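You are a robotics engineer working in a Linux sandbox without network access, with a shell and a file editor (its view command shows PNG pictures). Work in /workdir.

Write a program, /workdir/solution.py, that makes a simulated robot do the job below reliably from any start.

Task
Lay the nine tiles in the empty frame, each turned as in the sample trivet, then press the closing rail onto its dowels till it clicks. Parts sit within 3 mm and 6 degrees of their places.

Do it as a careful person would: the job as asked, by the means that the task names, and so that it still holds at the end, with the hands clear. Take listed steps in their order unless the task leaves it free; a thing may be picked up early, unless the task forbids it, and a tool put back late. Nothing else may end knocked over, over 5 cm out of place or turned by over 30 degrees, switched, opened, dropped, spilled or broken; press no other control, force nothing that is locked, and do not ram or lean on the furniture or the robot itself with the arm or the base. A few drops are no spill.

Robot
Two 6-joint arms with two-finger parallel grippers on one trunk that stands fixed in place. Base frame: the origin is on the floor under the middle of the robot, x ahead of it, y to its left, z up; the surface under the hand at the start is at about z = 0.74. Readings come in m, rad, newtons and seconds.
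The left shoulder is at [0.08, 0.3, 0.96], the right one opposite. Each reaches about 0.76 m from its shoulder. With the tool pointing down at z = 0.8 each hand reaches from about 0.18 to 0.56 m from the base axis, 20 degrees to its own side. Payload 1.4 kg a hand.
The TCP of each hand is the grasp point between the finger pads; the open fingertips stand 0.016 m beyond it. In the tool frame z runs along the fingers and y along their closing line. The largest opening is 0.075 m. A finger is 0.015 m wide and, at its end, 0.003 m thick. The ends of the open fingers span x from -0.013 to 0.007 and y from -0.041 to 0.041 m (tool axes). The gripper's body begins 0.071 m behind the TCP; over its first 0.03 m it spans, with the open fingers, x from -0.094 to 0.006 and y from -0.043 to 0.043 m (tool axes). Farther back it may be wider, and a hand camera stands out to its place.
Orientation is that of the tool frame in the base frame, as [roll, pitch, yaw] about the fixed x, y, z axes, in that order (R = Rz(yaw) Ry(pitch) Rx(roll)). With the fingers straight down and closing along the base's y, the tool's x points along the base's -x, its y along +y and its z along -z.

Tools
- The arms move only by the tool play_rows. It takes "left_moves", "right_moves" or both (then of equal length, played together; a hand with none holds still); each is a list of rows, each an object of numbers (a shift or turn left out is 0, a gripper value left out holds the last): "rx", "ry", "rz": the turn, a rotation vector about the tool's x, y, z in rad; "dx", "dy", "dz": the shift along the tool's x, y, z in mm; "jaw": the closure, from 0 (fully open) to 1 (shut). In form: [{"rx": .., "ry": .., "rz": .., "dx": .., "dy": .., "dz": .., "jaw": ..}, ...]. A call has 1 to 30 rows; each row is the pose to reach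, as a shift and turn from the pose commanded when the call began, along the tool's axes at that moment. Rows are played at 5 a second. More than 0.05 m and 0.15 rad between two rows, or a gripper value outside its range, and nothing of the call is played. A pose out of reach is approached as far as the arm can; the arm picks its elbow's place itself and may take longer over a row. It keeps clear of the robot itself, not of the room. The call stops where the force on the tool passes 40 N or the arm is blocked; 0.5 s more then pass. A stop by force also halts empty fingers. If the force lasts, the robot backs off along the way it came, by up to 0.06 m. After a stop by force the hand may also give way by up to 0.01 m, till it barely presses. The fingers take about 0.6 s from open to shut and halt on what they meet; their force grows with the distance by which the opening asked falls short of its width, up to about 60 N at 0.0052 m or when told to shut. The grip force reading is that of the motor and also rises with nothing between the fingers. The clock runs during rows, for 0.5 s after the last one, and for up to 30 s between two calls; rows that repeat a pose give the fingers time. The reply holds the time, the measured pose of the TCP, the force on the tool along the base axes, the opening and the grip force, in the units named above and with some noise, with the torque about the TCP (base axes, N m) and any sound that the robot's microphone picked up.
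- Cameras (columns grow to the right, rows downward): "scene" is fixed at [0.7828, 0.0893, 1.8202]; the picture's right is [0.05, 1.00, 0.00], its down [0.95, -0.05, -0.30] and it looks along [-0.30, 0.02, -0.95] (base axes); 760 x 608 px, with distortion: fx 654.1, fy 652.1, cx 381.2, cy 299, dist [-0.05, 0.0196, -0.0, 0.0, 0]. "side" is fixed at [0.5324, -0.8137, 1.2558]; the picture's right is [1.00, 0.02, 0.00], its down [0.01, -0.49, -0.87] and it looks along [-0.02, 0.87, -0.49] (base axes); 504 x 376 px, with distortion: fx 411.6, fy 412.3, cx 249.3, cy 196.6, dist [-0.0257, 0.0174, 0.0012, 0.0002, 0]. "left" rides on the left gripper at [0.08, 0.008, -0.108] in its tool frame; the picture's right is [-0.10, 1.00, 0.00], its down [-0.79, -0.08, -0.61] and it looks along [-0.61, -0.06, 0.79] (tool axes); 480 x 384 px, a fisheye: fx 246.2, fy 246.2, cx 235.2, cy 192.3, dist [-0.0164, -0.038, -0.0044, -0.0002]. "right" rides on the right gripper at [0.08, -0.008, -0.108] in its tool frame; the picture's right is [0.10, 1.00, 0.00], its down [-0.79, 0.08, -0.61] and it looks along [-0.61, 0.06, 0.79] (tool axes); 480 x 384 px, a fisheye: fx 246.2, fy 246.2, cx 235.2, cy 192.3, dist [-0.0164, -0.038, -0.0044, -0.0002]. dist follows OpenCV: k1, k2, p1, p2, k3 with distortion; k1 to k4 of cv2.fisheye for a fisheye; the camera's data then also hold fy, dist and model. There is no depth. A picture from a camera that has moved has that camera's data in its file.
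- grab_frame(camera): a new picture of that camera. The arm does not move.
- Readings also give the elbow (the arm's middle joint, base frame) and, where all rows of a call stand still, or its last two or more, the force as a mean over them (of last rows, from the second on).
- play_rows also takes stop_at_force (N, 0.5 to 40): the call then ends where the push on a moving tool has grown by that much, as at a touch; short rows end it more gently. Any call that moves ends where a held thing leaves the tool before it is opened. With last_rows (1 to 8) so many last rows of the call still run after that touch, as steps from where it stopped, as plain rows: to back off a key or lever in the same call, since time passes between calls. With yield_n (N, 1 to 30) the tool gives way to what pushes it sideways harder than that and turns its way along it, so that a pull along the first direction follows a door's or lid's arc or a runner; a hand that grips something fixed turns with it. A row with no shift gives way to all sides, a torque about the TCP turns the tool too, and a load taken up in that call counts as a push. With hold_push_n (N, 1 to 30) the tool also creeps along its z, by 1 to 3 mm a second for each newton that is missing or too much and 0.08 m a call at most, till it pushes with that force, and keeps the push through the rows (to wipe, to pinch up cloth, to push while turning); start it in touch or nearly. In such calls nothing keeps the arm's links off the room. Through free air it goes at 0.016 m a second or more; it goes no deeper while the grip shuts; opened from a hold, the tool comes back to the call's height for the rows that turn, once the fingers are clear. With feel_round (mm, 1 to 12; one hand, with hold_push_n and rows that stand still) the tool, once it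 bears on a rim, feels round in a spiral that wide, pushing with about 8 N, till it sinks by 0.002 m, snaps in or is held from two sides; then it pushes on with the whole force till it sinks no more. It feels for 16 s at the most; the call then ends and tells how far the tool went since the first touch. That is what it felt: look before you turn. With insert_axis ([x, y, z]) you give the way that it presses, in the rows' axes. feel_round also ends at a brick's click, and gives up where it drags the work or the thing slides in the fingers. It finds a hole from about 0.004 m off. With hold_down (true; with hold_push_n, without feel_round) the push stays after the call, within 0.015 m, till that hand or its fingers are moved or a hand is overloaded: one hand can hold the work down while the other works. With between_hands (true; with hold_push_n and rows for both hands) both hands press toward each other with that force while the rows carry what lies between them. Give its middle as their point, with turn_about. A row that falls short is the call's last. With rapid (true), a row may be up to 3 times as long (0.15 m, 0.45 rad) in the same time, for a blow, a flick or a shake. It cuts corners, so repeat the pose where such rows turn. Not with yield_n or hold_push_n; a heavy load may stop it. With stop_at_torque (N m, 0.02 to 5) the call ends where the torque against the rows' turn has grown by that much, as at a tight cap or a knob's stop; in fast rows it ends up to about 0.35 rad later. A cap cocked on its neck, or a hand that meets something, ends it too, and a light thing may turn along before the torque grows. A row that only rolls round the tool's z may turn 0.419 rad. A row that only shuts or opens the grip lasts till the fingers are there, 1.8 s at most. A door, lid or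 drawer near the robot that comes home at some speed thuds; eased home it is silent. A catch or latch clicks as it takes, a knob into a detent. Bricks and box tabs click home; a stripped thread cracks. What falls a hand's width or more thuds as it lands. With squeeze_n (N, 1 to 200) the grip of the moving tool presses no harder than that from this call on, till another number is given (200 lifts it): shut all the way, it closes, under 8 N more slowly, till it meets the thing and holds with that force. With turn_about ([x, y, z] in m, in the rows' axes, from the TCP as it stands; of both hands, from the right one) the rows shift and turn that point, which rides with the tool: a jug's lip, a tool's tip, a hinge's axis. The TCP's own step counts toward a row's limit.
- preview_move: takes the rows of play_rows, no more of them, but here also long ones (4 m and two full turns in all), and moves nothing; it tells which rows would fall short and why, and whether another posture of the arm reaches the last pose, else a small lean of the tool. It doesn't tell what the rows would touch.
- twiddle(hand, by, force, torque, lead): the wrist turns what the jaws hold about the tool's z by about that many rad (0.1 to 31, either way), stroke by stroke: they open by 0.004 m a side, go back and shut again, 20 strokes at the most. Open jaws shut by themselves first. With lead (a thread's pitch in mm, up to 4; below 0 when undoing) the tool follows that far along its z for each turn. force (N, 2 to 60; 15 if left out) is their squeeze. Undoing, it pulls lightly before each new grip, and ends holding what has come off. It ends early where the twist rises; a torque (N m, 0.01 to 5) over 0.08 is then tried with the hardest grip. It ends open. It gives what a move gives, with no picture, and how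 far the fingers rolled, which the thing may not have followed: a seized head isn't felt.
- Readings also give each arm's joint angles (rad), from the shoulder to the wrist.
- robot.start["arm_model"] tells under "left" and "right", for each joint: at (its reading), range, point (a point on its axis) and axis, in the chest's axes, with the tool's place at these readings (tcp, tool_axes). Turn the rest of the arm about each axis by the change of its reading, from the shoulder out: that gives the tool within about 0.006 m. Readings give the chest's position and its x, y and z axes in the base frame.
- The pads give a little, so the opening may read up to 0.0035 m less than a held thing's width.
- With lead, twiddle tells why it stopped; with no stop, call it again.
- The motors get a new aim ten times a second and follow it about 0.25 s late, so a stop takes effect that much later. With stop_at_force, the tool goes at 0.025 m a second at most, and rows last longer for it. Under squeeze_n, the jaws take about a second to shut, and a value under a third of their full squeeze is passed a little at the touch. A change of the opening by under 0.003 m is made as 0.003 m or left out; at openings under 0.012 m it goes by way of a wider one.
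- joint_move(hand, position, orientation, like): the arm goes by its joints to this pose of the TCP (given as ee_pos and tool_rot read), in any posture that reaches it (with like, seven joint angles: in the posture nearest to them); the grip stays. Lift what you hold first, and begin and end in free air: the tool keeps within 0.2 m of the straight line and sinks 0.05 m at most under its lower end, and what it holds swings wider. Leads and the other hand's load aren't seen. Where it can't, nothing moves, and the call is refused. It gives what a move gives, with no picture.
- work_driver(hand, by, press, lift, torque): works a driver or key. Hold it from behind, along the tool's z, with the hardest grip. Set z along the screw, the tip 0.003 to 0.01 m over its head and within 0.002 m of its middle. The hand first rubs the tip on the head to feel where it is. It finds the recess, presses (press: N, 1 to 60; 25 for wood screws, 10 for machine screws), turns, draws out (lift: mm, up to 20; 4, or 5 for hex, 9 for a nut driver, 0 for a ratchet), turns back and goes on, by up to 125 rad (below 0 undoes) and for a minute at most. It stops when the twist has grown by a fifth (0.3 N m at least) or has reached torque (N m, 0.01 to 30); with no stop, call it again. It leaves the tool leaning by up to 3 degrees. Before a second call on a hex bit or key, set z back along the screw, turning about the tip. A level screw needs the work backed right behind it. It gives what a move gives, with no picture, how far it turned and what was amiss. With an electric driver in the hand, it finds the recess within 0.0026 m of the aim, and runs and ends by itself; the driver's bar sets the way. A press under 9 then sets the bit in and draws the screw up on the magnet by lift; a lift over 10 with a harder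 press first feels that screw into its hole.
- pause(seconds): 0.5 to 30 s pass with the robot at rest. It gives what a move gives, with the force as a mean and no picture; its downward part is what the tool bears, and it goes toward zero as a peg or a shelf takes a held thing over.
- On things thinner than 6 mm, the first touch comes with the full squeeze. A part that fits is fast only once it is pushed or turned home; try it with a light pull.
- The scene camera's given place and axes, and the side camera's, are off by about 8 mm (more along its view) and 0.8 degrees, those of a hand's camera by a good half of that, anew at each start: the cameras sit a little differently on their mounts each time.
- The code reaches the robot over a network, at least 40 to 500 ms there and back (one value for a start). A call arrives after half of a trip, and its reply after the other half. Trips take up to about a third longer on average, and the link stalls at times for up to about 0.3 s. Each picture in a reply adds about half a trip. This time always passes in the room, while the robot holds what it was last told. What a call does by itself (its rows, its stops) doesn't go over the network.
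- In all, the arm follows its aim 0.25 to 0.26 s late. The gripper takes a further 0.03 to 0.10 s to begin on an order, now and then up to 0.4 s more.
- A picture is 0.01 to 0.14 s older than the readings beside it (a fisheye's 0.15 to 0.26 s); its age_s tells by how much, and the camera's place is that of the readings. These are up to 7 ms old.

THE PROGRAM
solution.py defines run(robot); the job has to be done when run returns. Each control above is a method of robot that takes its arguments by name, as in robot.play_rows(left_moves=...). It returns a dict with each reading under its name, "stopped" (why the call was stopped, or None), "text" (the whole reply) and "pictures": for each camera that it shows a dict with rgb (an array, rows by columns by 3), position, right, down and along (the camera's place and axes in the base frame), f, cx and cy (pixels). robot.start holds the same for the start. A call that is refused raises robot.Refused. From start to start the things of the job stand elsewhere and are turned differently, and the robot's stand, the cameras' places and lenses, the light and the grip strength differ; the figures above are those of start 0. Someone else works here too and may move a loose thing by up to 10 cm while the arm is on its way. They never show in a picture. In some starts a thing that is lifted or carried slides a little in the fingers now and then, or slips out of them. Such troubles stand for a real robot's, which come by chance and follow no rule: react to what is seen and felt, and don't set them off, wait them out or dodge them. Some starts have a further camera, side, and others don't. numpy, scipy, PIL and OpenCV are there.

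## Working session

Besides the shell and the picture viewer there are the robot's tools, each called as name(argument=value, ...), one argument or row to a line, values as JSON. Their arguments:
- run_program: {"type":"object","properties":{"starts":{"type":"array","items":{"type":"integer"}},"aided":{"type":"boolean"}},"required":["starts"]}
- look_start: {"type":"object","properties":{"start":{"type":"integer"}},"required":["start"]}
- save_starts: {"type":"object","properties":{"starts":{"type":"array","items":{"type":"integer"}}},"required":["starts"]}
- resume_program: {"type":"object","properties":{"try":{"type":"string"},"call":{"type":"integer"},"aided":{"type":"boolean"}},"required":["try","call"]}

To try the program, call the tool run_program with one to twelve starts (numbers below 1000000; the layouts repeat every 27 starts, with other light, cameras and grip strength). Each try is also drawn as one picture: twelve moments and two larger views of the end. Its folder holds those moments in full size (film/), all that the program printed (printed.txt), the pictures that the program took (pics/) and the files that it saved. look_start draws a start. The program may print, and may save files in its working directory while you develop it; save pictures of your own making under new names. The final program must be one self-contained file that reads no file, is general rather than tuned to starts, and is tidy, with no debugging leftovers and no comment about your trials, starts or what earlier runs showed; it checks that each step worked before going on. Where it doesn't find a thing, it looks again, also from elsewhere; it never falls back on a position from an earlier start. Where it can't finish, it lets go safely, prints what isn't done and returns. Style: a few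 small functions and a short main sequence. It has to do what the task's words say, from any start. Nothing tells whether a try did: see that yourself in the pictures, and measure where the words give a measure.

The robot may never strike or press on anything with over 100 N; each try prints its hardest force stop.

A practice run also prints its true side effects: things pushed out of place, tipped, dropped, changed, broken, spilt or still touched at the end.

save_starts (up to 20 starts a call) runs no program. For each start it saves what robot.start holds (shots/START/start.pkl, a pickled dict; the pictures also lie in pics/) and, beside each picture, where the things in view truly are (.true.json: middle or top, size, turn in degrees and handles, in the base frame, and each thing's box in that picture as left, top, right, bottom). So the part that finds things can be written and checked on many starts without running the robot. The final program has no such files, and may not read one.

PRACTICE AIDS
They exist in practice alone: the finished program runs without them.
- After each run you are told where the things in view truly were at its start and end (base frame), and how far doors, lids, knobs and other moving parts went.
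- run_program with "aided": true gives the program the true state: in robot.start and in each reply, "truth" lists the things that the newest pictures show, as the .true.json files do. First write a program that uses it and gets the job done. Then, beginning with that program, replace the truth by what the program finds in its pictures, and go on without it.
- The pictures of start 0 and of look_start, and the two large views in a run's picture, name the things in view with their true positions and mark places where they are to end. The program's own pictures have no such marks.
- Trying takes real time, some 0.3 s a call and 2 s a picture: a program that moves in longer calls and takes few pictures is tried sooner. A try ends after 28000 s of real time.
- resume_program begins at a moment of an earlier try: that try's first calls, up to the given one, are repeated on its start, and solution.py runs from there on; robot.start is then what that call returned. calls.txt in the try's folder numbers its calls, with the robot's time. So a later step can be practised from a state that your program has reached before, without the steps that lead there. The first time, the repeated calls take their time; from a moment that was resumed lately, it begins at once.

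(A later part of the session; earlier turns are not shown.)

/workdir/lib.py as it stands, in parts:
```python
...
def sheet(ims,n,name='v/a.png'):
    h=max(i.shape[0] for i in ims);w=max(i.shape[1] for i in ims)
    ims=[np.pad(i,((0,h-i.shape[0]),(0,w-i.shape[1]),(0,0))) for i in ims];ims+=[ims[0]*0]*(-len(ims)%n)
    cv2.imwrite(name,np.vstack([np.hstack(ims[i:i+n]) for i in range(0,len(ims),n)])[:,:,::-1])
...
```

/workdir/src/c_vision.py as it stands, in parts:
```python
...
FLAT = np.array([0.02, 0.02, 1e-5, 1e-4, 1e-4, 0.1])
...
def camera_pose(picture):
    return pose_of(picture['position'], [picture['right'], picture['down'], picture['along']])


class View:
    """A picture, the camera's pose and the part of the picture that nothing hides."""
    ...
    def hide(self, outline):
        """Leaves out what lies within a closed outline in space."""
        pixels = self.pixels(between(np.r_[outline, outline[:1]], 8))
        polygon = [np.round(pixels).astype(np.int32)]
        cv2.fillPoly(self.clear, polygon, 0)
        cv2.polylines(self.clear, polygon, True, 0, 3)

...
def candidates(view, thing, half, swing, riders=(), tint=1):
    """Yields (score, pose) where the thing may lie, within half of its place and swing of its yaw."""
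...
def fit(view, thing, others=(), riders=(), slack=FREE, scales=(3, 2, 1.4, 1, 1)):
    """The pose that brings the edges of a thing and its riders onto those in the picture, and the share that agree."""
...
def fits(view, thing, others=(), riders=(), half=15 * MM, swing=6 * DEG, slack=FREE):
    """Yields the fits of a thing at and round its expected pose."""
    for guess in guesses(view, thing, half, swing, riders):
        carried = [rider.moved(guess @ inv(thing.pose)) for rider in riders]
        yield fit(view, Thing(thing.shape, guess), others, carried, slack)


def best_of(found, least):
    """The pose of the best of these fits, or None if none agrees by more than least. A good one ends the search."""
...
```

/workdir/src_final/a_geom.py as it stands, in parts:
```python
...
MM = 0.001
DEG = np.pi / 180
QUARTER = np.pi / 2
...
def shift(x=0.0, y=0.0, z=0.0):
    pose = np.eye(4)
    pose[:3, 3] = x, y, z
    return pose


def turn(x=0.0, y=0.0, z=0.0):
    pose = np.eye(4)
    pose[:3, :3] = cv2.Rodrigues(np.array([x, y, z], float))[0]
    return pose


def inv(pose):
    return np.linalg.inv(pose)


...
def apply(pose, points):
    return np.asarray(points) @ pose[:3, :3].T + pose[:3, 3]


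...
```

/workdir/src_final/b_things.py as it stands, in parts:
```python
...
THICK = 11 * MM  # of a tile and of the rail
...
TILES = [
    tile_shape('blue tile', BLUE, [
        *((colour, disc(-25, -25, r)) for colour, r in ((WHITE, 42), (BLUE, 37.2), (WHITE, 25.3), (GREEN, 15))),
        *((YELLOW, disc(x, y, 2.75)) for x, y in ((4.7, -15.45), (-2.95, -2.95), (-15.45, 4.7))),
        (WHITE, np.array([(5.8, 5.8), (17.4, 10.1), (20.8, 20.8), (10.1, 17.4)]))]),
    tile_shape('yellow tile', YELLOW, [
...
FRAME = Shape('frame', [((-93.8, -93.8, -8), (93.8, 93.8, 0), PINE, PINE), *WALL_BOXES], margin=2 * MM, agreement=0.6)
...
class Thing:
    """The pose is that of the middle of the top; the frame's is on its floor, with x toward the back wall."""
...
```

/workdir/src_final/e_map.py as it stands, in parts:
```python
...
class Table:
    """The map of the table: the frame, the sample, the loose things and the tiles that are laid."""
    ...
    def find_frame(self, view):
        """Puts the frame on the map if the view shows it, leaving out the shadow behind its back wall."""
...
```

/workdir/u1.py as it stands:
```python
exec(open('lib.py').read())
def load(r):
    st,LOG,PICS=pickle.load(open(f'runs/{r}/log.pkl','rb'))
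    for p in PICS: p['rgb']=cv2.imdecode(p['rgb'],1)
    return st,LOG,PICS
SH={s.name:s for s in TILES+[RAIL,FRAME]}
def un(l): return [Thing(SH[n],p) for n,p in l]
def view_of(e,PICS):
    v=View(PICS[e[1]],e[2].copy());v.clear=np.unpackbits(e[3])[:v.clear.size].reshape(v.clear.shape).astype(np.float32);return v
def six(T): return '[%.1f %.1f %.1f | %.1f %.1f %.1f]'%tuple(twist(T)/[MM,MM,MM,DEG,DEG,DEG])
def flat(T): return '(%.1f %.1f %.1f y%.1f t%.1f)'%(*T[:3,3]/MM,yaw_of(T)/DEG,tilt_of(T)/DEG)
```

```bash
cd /workdir && cat lib.py; cat > t53.py <<'EOF'
exec(open('u1.py').read())
import glob,json,sys
from PIL import Image
def pic(f):
    p=json.load(open(f));p['rgb']=np.array(Image.open(f[:-5]+'.png').convert('RGB'));p.setdefault('model','pinhole');return p
for r in sys.argv[1:]:
    print(r);pose=None
    for f in sorted(glob.glob(f'runs/{r}/pics/*_scene.json'))[1:]:
        p=pic(f);v=View(p,camera_pose(p))
        if pose is None:
            t=Table();t.find_frame(v);pose=t.frame.pose
        v=View(p,camera_pose(p))
        v.hide(apply(pose,MM*np.array([(-74,-74,11),(74,-74,11),(74,74,11),(-74,74,11)])))
        q,a=fit(v,Thing(FRAME,pose),slack=FLAT)
        print(' ',f.split('/')[-1],flat(q),'%.2f'%a)
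        pose=q
EOF
python3 t53.py 032_start132 032_start142
```

```text
import pickle,glob,json,time,sys
for _f in sorted(glob.glob('/workdir/src/[a-y]_*.py')): exec(compile(open(_f).read(),_f,'exec'))
np.set_printoptions(precision=1,suppress=True,linewidth=200)
def overlay(view,things,z=2,col=(0,255,0)):
    im=cv2.resize(view.picture['rgb'],None,fx=z,fy=z,interpolation=cv2.INTER_CUBIC)
    m=cv2.resize(view.clear,None,fx=z,fy=z)<.5; im[m]=(im[m]*[1,.7,.7]).astype(np.uint8)
    for t in things:
        P=apply(t.pose,t.shape.points);ok=cast(view.pose[:3,3],P-view.pose[:3,3],things)[1]>.995
        for p in view.pixels(P[ok]): cv2.circle(im,tuple(np.clip((p+.5)*z*16-8,-1e5,1e5).astype(int)),10,col,-1,cv2.LINE_AA,4)
    return im
def sheet(ims,n,name='v/a.png'):
    h=max(i.shape[0] for i in ims);w=max(i.shape[1] for i in ims)
    ims=[np.pad(i,((0,h-i.shape[0]),(0,w-i.shape[1]),(0,0))) for i in ims];ims+=[ims[0]*0]*(-len(ims)%n)
    cv2.imwrite(name,np.vstack([np.hstack(ims[i:i+n]) for i in range(0,len(ims),n)])[:,:,::-1])
def truth_of(s):
    T={}
    for f in sorted(glob.glob(f'shots/{s}/pics/*.true.json')):
        for t in json.load(open(f))['things']: T[(t['name'],tuple(t['centre']))]=t
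    return list(T.values())
032_start132
  006_scene.json (476.1 -45.1 750.0 y-0.4 t0.0) 0.34
  026_scene.json (476.4 -45.1 750.0 y-0.4 t0.0) 0.37
  062_scene.json (469.2 -44.3 750.0 y-0.4 t0.0) 0.41
  119_scene.json (476.6 -44.0 750.0 y-0.2 t0.0) 0.37
  174_scene.json (469.3 -43.8 750.0 y-0.2 t0.0) 0.42
  206_scene.json (476.7 -43.8 750.0 y-0.1 t0.0) 0.37
  263_scene.json (469.8 -43.8 750.0 y-0.5 t0.0) 0.41
  302_scene.json (476.7 -43.9 750.0 y-0.2 t0.0) 0.38
  331_scene.json (476.6 -43.8 750.0 y-0.3 t0.0) 0.41
  349_scene.json (476.7 -43.9 750.0 y-0.2 t0.0) 0.45
  388_scene.json (476.9 -43.8 750.0 y-0.3 t0.0) 0.40
  446_scene.json (476.9 -43.9 750.0 y-0.2 t0.0) 0.45
  481_scene.json (476.9 -57.8 750.0 y0.2 t0.0) 0.27
  501_scene.json (478.2 -52.3 750.0 y5.9 t0.0) 0.23
  531_scene.json (475.5 -51.2 750.0 y5.4 t0.0) 0.27
032_start142
  006_scene.json (482.8 -147.8 750.0 y0.1 t0.0) 0.47
  028_scene.json (482.8 -147.9 750.0 y0.1 t0.0) 0.49
  063_scene.json (482.8 -147.7 750.0 y0.1 t0.0) 0.46
  141_scene.json (484.3 -147.8 750.0 y1.3 t0.0) 0.54
  164_scene.json (484.3 -147.7 750.0 y1.4 t0.0) 0.52
  212_scene.json (484.4 -147.8 750.0 y1.3 t0.0) 0.53
  285_scene.json (485.8 -148.1 750.0 y1.8 t0.0) 0.44
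  335_scene.json (485.8 -148.0 750.0 y1.9 t0.0) 0.44
  373_scene.json (485.9 -148.1 750.0 y1.8 t0.0) 0.42
  397_scene.json (485.8 -148.0 750.0 y1.8 t0.0) 0.43
  421_scene.json (485.9 -148.0 750.0 y1.9 t0.0) 0.44
  423_scene.json (486.2 -147.8 750.0 y2.0 t0.0) 0.36
  441_scene.json (485.8 -148.2 750.0 y1.8 t0.0) 0.42
  487_scene.json (485.9 -148.7 750.0 y2.1 t0.0) 0.45
  522_scene.json (485.9 -148.7 750.0 y2.1 t0.0) 0.46
```

```bash
cd /workdir && cat > t53.py <<'EOF'
exec(open('u1.py').read())
import glob,json,sys
from PIL import Image
def pic(f):
    p=json.load(open(f));p['rgb']=np.array(Image.open(f[:-5]+'.png').convert('RGB'));p.setdefault('model','pinhole');return p
for r in sys.argv[1:]:
    print(r);pose=None
    for f in sorted(glob.glob(f'runs/{r}/pics/*_scene.json'))[1:]:
        p=pic(f);v=View(p,camera_pose(p))
        if pose is None:
            t=Table();t.find_frame(v);pose=t.frame.pose
        v=View(p,camera_pose(p));out=[]
        for y,yaw in((51,0),(-51,-90)):
            th=Thing(TILES[0],pose@shift(51*MM,y*MM,THICK)@turn(z=yaw*DEG))
            s,q=next(candidates(v,th,0.014,0.1),(0,None))
            if s>0.6:
                q,a=fit(v,Thing(TILES[0],q),slack=FLAT,scales=(1.5,1));out.append(flat(inv(pose)@q))
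        print(' ',f.split('/')[-1],*out)
EOF
python3 t53.py 032_start132 032_start142; ls runs/032_start132/pics/*.png | tail -40 | xargs -n1 basename | tr '\n' ' '
```

```text
032_start132
  006_scene.json
  026_scene.json
  062_scene.json (50.3 44.6 11.0 y0.2 t0.0)
  119_scene.json (51.2 52.9 11.0 y0.2 t0.0) (51.4 -49.5 11.0 y-89.8 t0.0)
  174_scene.json (51.3 53.1 11.0 y0.2 t0.0) (51.6 -49.5 11.0 y-89.8 t0.0)
  206_scene.json (51.3 53.0 11.0 y0.2 t0.0) (51.6 -49.5 11.0 y-89.8 t0.0)
  263_scene.json (51.3 53.2 11.0 y0.1 t0.0) (51.9 -49.3 11.0 y-89.7 t0.0)
  302_scene.json (51.3 53.2 11.0 y0.1 t0.0) (51.9 -49.3 11.0 y-89.7 t0.0)
  331_scene.json (51.3 53.2 11.0 y0.1 t0.0) (51.9 -49.3 11.0 y-89.7 t0.0)
  349_scene.json (51.3 53.2 11.0 y0.1 t0.0) (51.9 -49.3 11.0 y-89.7 t0.0)
  388_scene.json (51.3 53.1 11.0 y0.1 t0.0) (52.0 -49.3 11.0 y-89.6 t0.0)
  446_scene.json (51.3 53.1 11.0 y0.2 t0.0) (52.0 -49.3 11.0 y-89.7 t0.0)
  481_scene.json (51.3 53.1 11.0 y0.1 t0.0) (52.0 -49.3 11.0 y-89.6 t0.0)
  501_scene.json (51.6 53.0 11.0 y0.0 t0.0) (52.2 -49.3 11.0 y-89.7 t0.0)
  531_scene.json (51.8 53.1 11.0 y0.0 t0.0) (52.4 -49.3 11.0 y-89.8 t0.0)
032_start142
  006_scene.json
  028_scene.json
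  063_scene.json (48.5 45.2 11.0 y0.1 t0.0)
  141_scene.json (49.8 51.6 11.0 y1.5 t0.0) (53.4 -50.1 11.0 y-88.4 t0.0)
  164_scene.json (49.8 51.6 11.0 y1.5 t0.0) (53.4 -50.1 11.0 y-88.4 t0.0)
  212_scene.json (49.8 51.6 11.0 y1.4 t0.0) (53.4 -50.1 11.0 y-88.4 t0.0)
  285_scene.json (52.4 51.1 11.0 y1.0 t0.0) (54.4 -50.3 11.0 y-88.8 t0.0)
  335_scene.json (52.4 51.1 11.0 y1.0 t0.0) (54.3 -50.1 11.0 y-88.8 t0.0)
  373_scene.json (52.4 51.2 11.0 y1.0 t0.0) (54.3 -50.1 11.0 y-88.8 t0.0)
  397_scene.json (52.4 51.2 11.0 y1.0 t0.0) (54.3 -50.1 11.0 y-88.8 t0.0)
  421_scene.json (52.4 51.2 11.0 y1.0 t0.0) (54.3 -50.1 11.0 y-88.8 t0.0)
  423_scene.json (52.4 51.2 11.0 y1.0 t0.0) (54.3 -50.1 11.0 y-88.8 t0.0)
  441_scene.json (52.4 51.2 11.0 y1.1 t0.0) (54.3 -50.1 11.0 y-88.9 t0.0)
  487_scene.json (52.5 51.2 11.0 y1.0 t0.0) (54.4 -50.0 11.0 y-88.9 t0.0)
  522_scene.json (52.5 51.2 11.0 y1.0 t0.0) (54.4 -50.1 11.0 y-88.8 t0.0)
436_right.png 438_right.png 440_right.png 442_right.png 444_right.png 446_scene.png 449_right.png 451_right.png 453_right.png 459_right.png 461_right.png 463_right.png 469_right.png 471_right.png 473_right.png 481_scene.png 484_right.png 487_right.png 489_right.png 501_scene.png 504_right.png 508_left.png 510_left.png 523_left.png 531_scene.png 533_right.png 535_right.png 537_right.png 543_right.png 545_right.png 547_right.png 554_right.png 556_right.png 558_right.png 563_right.png 565_right.png 568_right.png 570_right.png 575_right.png 580_right.png 
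```

```bash
cd /workdir && cat > t54.py <<'EOF'
exec(open('u1.py').read())
import glob,json,sys
from PIL import Image
r=sys.argv[1];ims=[]
for n in sys.argv[2].split(','):
    f=glob.glob(f'runs/{r}/pics/{n}_*.png')[0]
    im=np.array(Image.open(f).convert('RGB'));j=json.load(open(f[:-4]+'.json'))
    if 'scene' in f: im=cv2.resize(im[150:342,200:440],None,fx=2,fy=2)
    cv2.putText(im,n,(5,20),0,.7,(255,255,0),2);ims.append(im);print(n,j['position'],j['along'])
sheet(ims,4)
EOF
python3 t54.py 032_start132 481,489,501,523,531,543,545,547,554,556,558,563,565,568,570,575; sed -n '480,538p' runs/032_start132/calls.txt | tr '\n' ';'
```

```text
481 [0.5472, -0.2088, 1.76] [-0.088, 0.2036, -0.9751]
489 [0.3925, -0.1182, 0.9034] [-0.0152, 0.6466, -0.7627]
501 [0.5472, -0.2088, 1.76] [-0.088, 0.2036, -0.9751]
523 [0.4086, 0.0409, 0.9162] [-0.1121, -0.7664, -0.6326]
531 [0.5472, -0.2088, 1.76] [-0.088, 0.2036, -0.9751]
543 [0.2661, -0.0648, 0.9107] [-0.029, 0.6337, -0.773]
545 [0.4084, -0.1162, 0.9022] [-0.0117, 0.6286, -0.7776]
547 [0.4105, -0.1192, 0.8843] [-0.0136, 0.6464, -0.7628]
554 [0.4113, -0.1191, 0.9005] [-0.0108, 0.6435, -0.7654]
556 [0.4117, -0.1202, 0.886] [-0.003, 0.6564, -0.7544]
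558 [0.4098, -0.1209, 0.8945] [-0.0003, 0.6565, -0.7544]
563 [0.3916, -0.1222, 0.8909] [-0.009, 0.6626, -0.749]
565 [0.3921, -0.1216, 0.8911] [-0.0135, 0.6617, -0.7496]
568 [0.3916, -0.1208, 0.8911] [-0.0156, 0.6619, -0.7495]
570 [0.3912, -0.1203, 0.8817] [-0.0121, 0.6632, -0.7484]
575 [0.3073, -0.0487, 0.9167] [0.6518, 0.1111, -0.7502]
480 876.3 s play_rows;481 877.8 s play_rows;482 879.7 s play_rows;483 886.4 s play_rows;484 887.5 s play_rows;485 887.7 s grab_frame;486 894.8 s play_rows;487 895.0 s grab_frame;488 901.8 s play_rows;489 902.0 s grab_frame;490 903.8 s play_rows;491 904.0 s grab_frame;492 906.5 s play_rows;493 907.8 s play_rows;494 909.3 s play_rows;495 911.6 s play_rows;496 913.5 s play_rows;497 913.7 s grab_frame;498 916.5 s play_rows;499 916.7 s grab_frame;500 918.5 s play_rows;501 918.6 s grab_frame;502 920.4 s play_rows;503 921.8 s play_rows;504 923.1 s play_rows;505 924.4 s play_rows;506 926.3 s play_rows;507 927.8 s play_rows;508 928.0 s grab_frame;509 929.8 s play_rows;510 929.9 s grab_frame;511 931.7 s play_rows;512 931.9 s grab_frame;513 933.8 s play_rows;514 935.1 s play_rows;515 936.4 s play_rows;516 936.5 s grab_frame;517 938.1 s play_rows;518 938.3 s grab_frame;519 939.9 s play_rows;520 941.1 s play_rows;521 941.3 s grab_frame;522 943.0 s play_rows;523 943.2 s grab_frame;524 945.4 s play_rows;525 947.3 s play_rows;526 949.1 s play_rows;527 955.8 s play_rows;528 956.0 s grab_frame;529 958.1 s play_rows;530 964.4 s play_rows;531 965.4 s joint_move;532 967.1 s play_rows;533 967.3 s grab_frame;534 969.2 s play_rows;535 976.0 s play_rows;536 976.9 s joint_move;537 978.2 s play_rows;538 979.0 s joint_move;
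```

View /workdir/v/a.png

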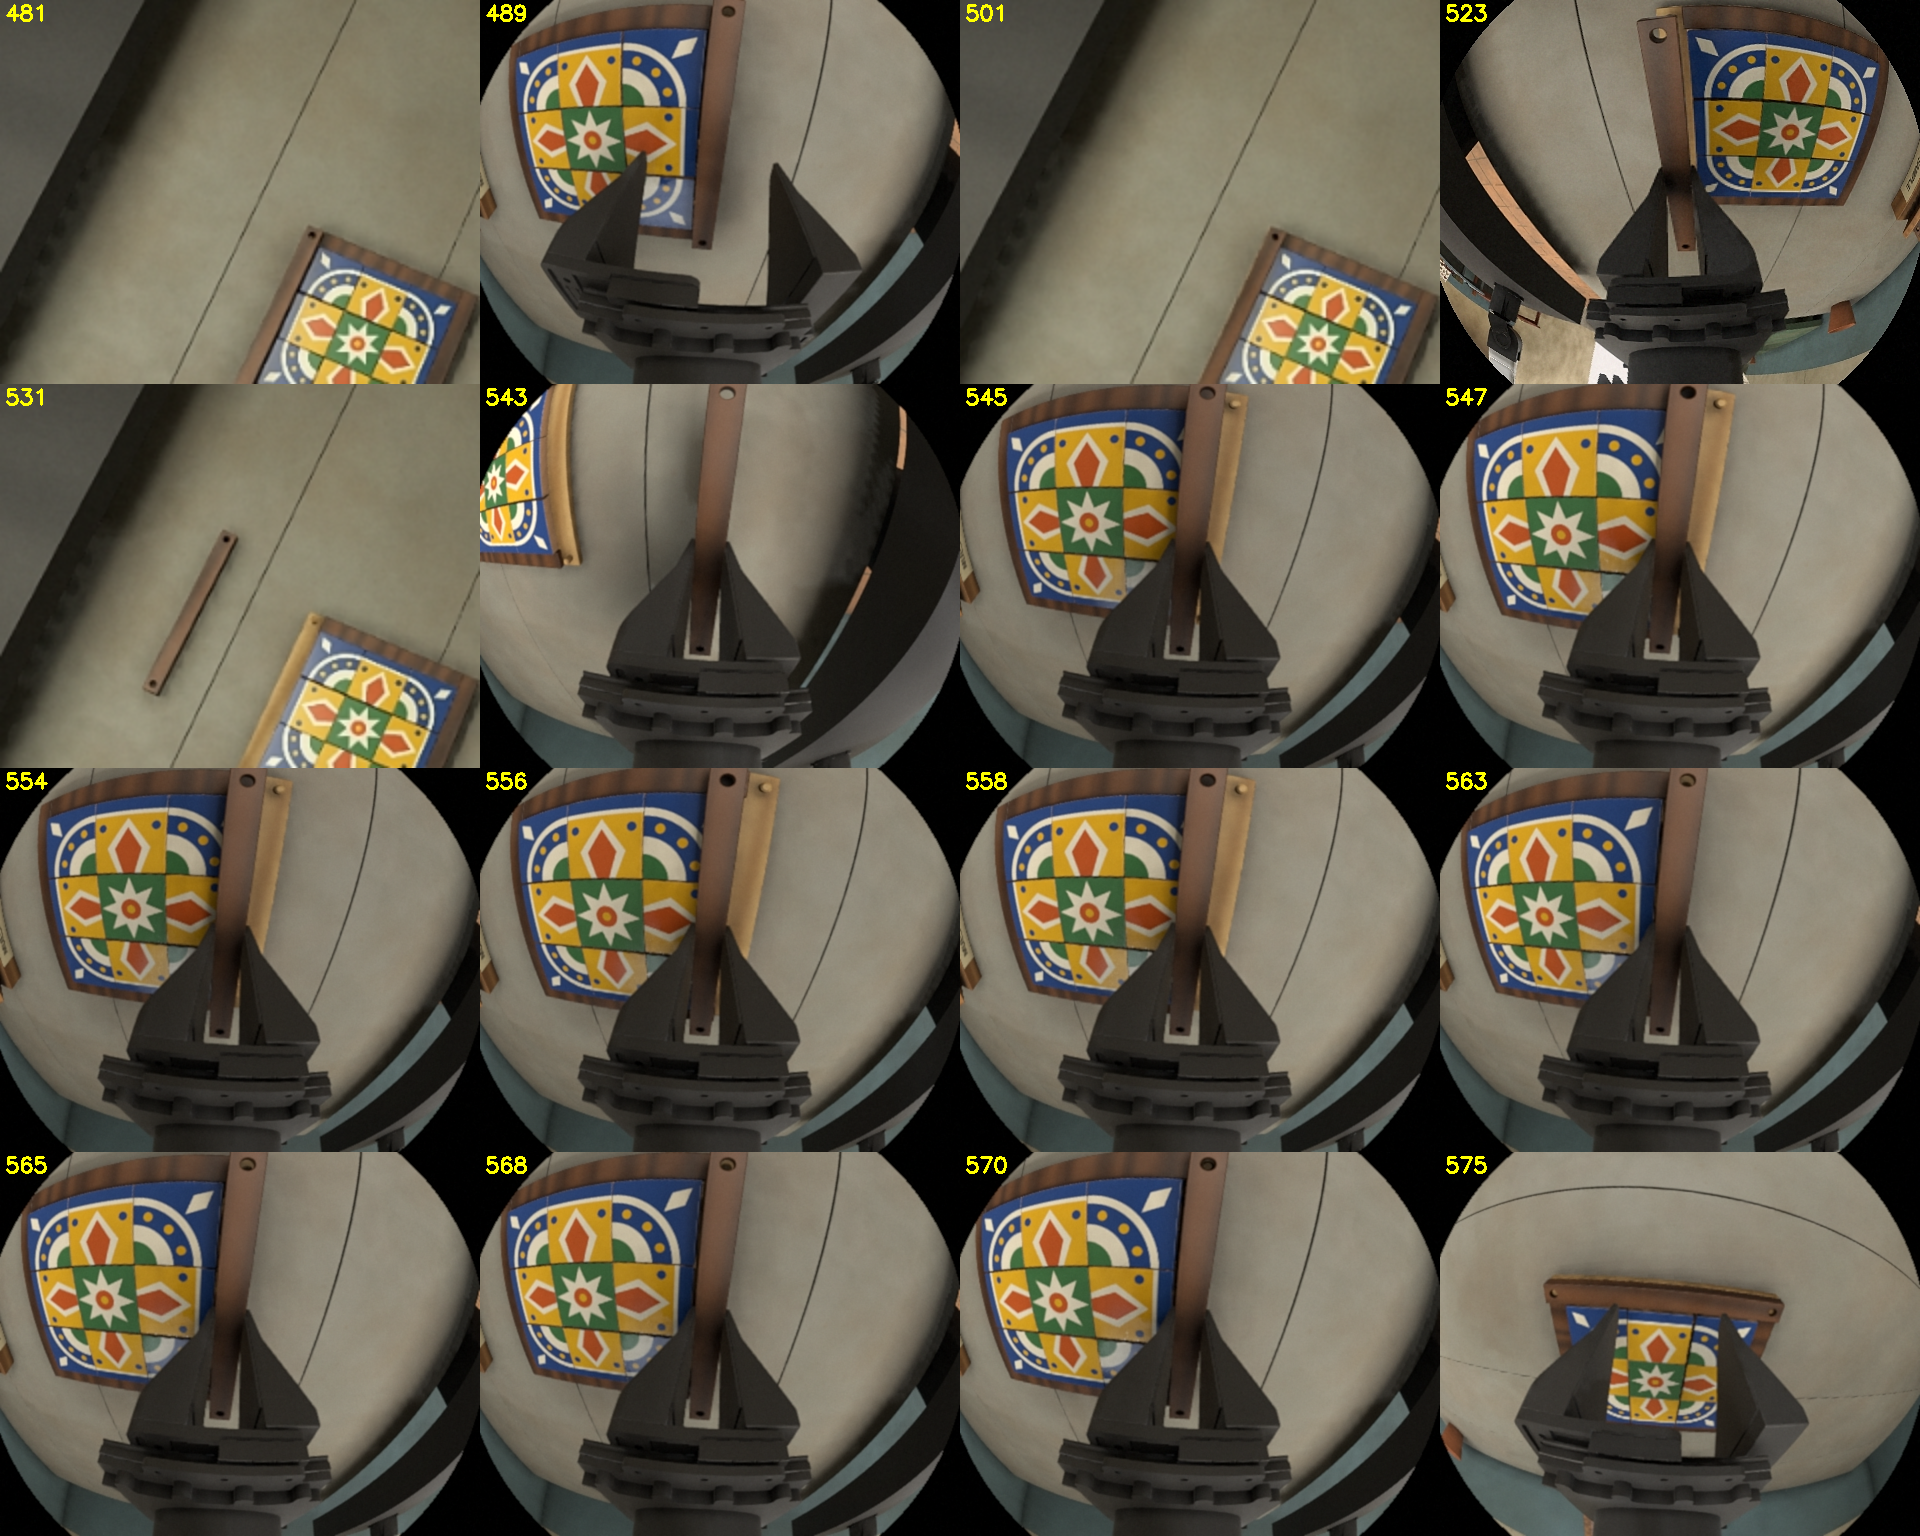

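```bash
cd /workdir && cat > t55.py <<'EOF'
exec(open('u1.py').read())
import glob,json,sys
from PIL import Image
def pic(f):
    p=json.load(open(f));p['rgb']=np.array(Image.open(f[:-5]+'.png').convert('RGB'));return p
pose=shift(.48,-.05,.75)
for n in '463,489,545,556,563,570,575,580'.split(','):
    p=pic(glob.glob(f'runs/032_start132/pics/{n}_*.json')[0]);v=View(p,camera_pose(p))
    pat={(1,1):(0,0),(1,0):(1,-1),(1,-1):(0,-1),(0,1):(1,0),(0,0):(2,0),(0,-1):(1,2),(-1,1):(0,1),(-1,0):(1,1),(-1,-1):(0,2)}
    riders=[Thing(TILES[k],pose@shift(c[0]*.05+.001,c[1]*.051,THICK)@turn(z=t*QUARTER)) for c,(k,t) in pat.items()]
    q=best_of(fits(v,Thing(FRAME,pose),(),riders,half=.04,swing=8*DEG),0.3)
    print(n,p['position'],q is not None and flat(q))
EOF
python3 t55.py; cat > t56.py <<'EOF'
exec(open('u1.py').read())
import glob
for f in sorted(glob.glob('runs/03[01]_*/log.pkl')):
    st,LOG,PICS=pickle.load(open(f,'rb'))
    calls=[e for e in LOG if e[0]=='call']
    for a,b,c in zip(calls,calls[1:],calls[2:]):
        if b[2]=='play_rows' and c[2]=='joint_move' and b[3]['t']-a[3]['t']>5 and min(b[3]['left_ee_pos'][2],b[3]['right_ee_pos'][2])<0.8:
            h='left' if b[3]['left_ee_pos'][2]<0.82 else 'right'
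            print(f.split('/')[1],h,(np.array(b[3][h+'_ee_pos'])-a[3][h+'_ee_pos'])/MM,np.array(b[3][h+'_wrist_force']),(np.array(b[3][h+'_tool_rot'])-a[3][h+'_tool_rot'])[1]/DEG)
EOF
python3 t56.py
```

```text
463 [0.4103, -0.1272, 0.8833] (480.4 -37.3 753.6 y-0.9 t5.2)
489 [0.3925, -0.1182, 0.9034] (480.1 -37.6 754.2 y-0.9 t4.9)
545 [0.4084, -0.1162, 0.9022] (481.8 -40.9 753.0 y-1.1 t4.7)
556 [0.4117, -0.1202, 0.886] (482.2 -40.7 753.3 y-1.1 t5.1)
563 [0.3916, -0.1222, 0.8909] (481.4 -38.1 754.8 y-0.9 t5.1)
570 [0.3912, -0.1203, 0.8817] (480.4 -38.8 754.1 y-0.8 t5.0)
575 [0.3073, -0.0487, 0.9167] (483.7 -40.0 756.2 y-0.9 t5.1)
580 [0.3172, -0.0524, 0.9157] (482.5 -39.7 758.4 y-0.8 t4.8)
030_start108 left [  0.4  -1.3 -11.4] [-5.1  4.9 23.2] -0.5156620156177409
030_start109 right [  0.4   0.2 -12.7] [-4.  -1.2 22.1] -0.8021409131831528
030_start110 right [ -0.4   0.7 -10. ] [-2.  -1.6 22.1] 0.0
030_start111 right [  8.8   7.  -11.2] [-5.8 -3.5 21.8] 0.9167324722093172
030_start112 right [  0.3   0.4 -12. ] [-5.7 -2.7 21.6] -0.28647889756541156
030_start113 right [  4.4   2.1 -10.9] [-1.9  0.6 22.5] 1.3178029288008934
030_start114 right [  1.1   2.5 -11.7] [-5.  -4.4 21.5] -0.17188733853924698
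030_start115 right [ -0.4   0.2 -10. ] [-4.7 -2.9 23.2] -0.11459155902616465
030_start116 left [  0.2  -0.8 -10. ] [-1.   2.5 22.5] -0.17188733853924693
030_start116 left [  1.   -1.8 -13. ] [-3.4  2.3 23.4] 0.4010704565915762
030_start117 right [  0.2   0.8 -10.7] [-4.1 -2.7 21.9] -0.1145915590261646
030_start118 right [-1.1 -0.1 -9.1] [-1.2 -2.3 23.2] -0.05729577951308237
030_start119 right [  0.8   0.4 -13.4] [-6.7 -2.6 22.4] -0.11459155902616455
031_start120 right [ 1.3  1.2 -9. ] [-7.3 -2.8 22.2] 0.0
031_start121 right [ 1.2  0.8 -8.6] [-5.6 -2.8 21.9] 0.11459155902616465
031_start122 right [  1.    2.7 -11.8] [-5.9 -3.3 23.2] 0.17188733853924698
031_start123 left [-0.2  0.3 -8.3] [-0.9 -0.4 22.3] 0.0
031_start124 right [ -1.2  -0.7 -10.4] [-2.4 -1.7 22.2] -0.4010704565915762
031_start125 left [ 4.6 -5.4 -8. ] [-4.8  3.4 21.5] 0.9740282517223996
031_start126 left [ -0.5  -1.7 -12.5] [-4.5  3.4 22.2] -0.9167324722093168
031_start127 right [  0.    0.  -10.2] [-6.7 -2.8 20.7] -0.17188733853924698
031_start128 left [  0.   -0.8 -11.2] [-3.7  3.7 21.7] -0.6875493541569879
031_start129 left [  0.1  -2.  -11.2] [-5.5  5.6 21. ] -0.4010704565915762
031_start130 left [ 0.  -1.3 -9.6] [-5.2  3.5 21.7] -0.40107045659157625
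031_start131 right [  1.2   1.  -12.9] [-4.1 -3.9 21.6] -1.0886198107485643
```

```bash
cd /workdir && python3 - <<'EOF'
import cv2,numpy as np
a=cv2.imread('start0/pics/000_scene.png');print(a.shape)
b=cv2.imread('runs/032_start132/film.png')[740:900,170:490]
b=cv2.resize(b,None,fx=4,fy=4,interpolation=cv2.INTER_CUBIC)
a=cv2.resize(a,None,fx=1280/a.shape[1],fy=1280/a.shape[1],interpolation=cv2.INTER_CUBIC)
cv2.imwrite('v/a.png',np.vstack([a[150:900],b]))
EOF
ls start0/pics; python3 -c "
import json;d=json.load(open('/workdir/shots/0/pics/000_scene.true.json'));print({k:(v if k!='things' else v[-2:]) for k,v in d.items()})"
```

```text
(608, 760, 3)
000_left.json
000_left.png
000_right.json
000_right.png
000_scene.json
000_scene.png
000_side.json
000_side.png
{'time_s': 0.0, 'things': [{'name': 'closing rail', 'centre': [0.356, -0.124, 0.745], 'size': [0.187, 0.017, 0.011], 'yaw': 150.0, 'tilt': 0, 'foot_top_z': [0.74, 0.751], 'box': [216, 221, 279, 315]}, {'name': 'empty trivet frame', 'centre': [0.48, 0.05, 0.75], 'size': [0.187, 0.187, 0.02], 'yaw': -90.0, 'tilt': 0, 'foot_top_z': [0.74, 0.76], 'box': [293, 275, 407, 386]}]}
```

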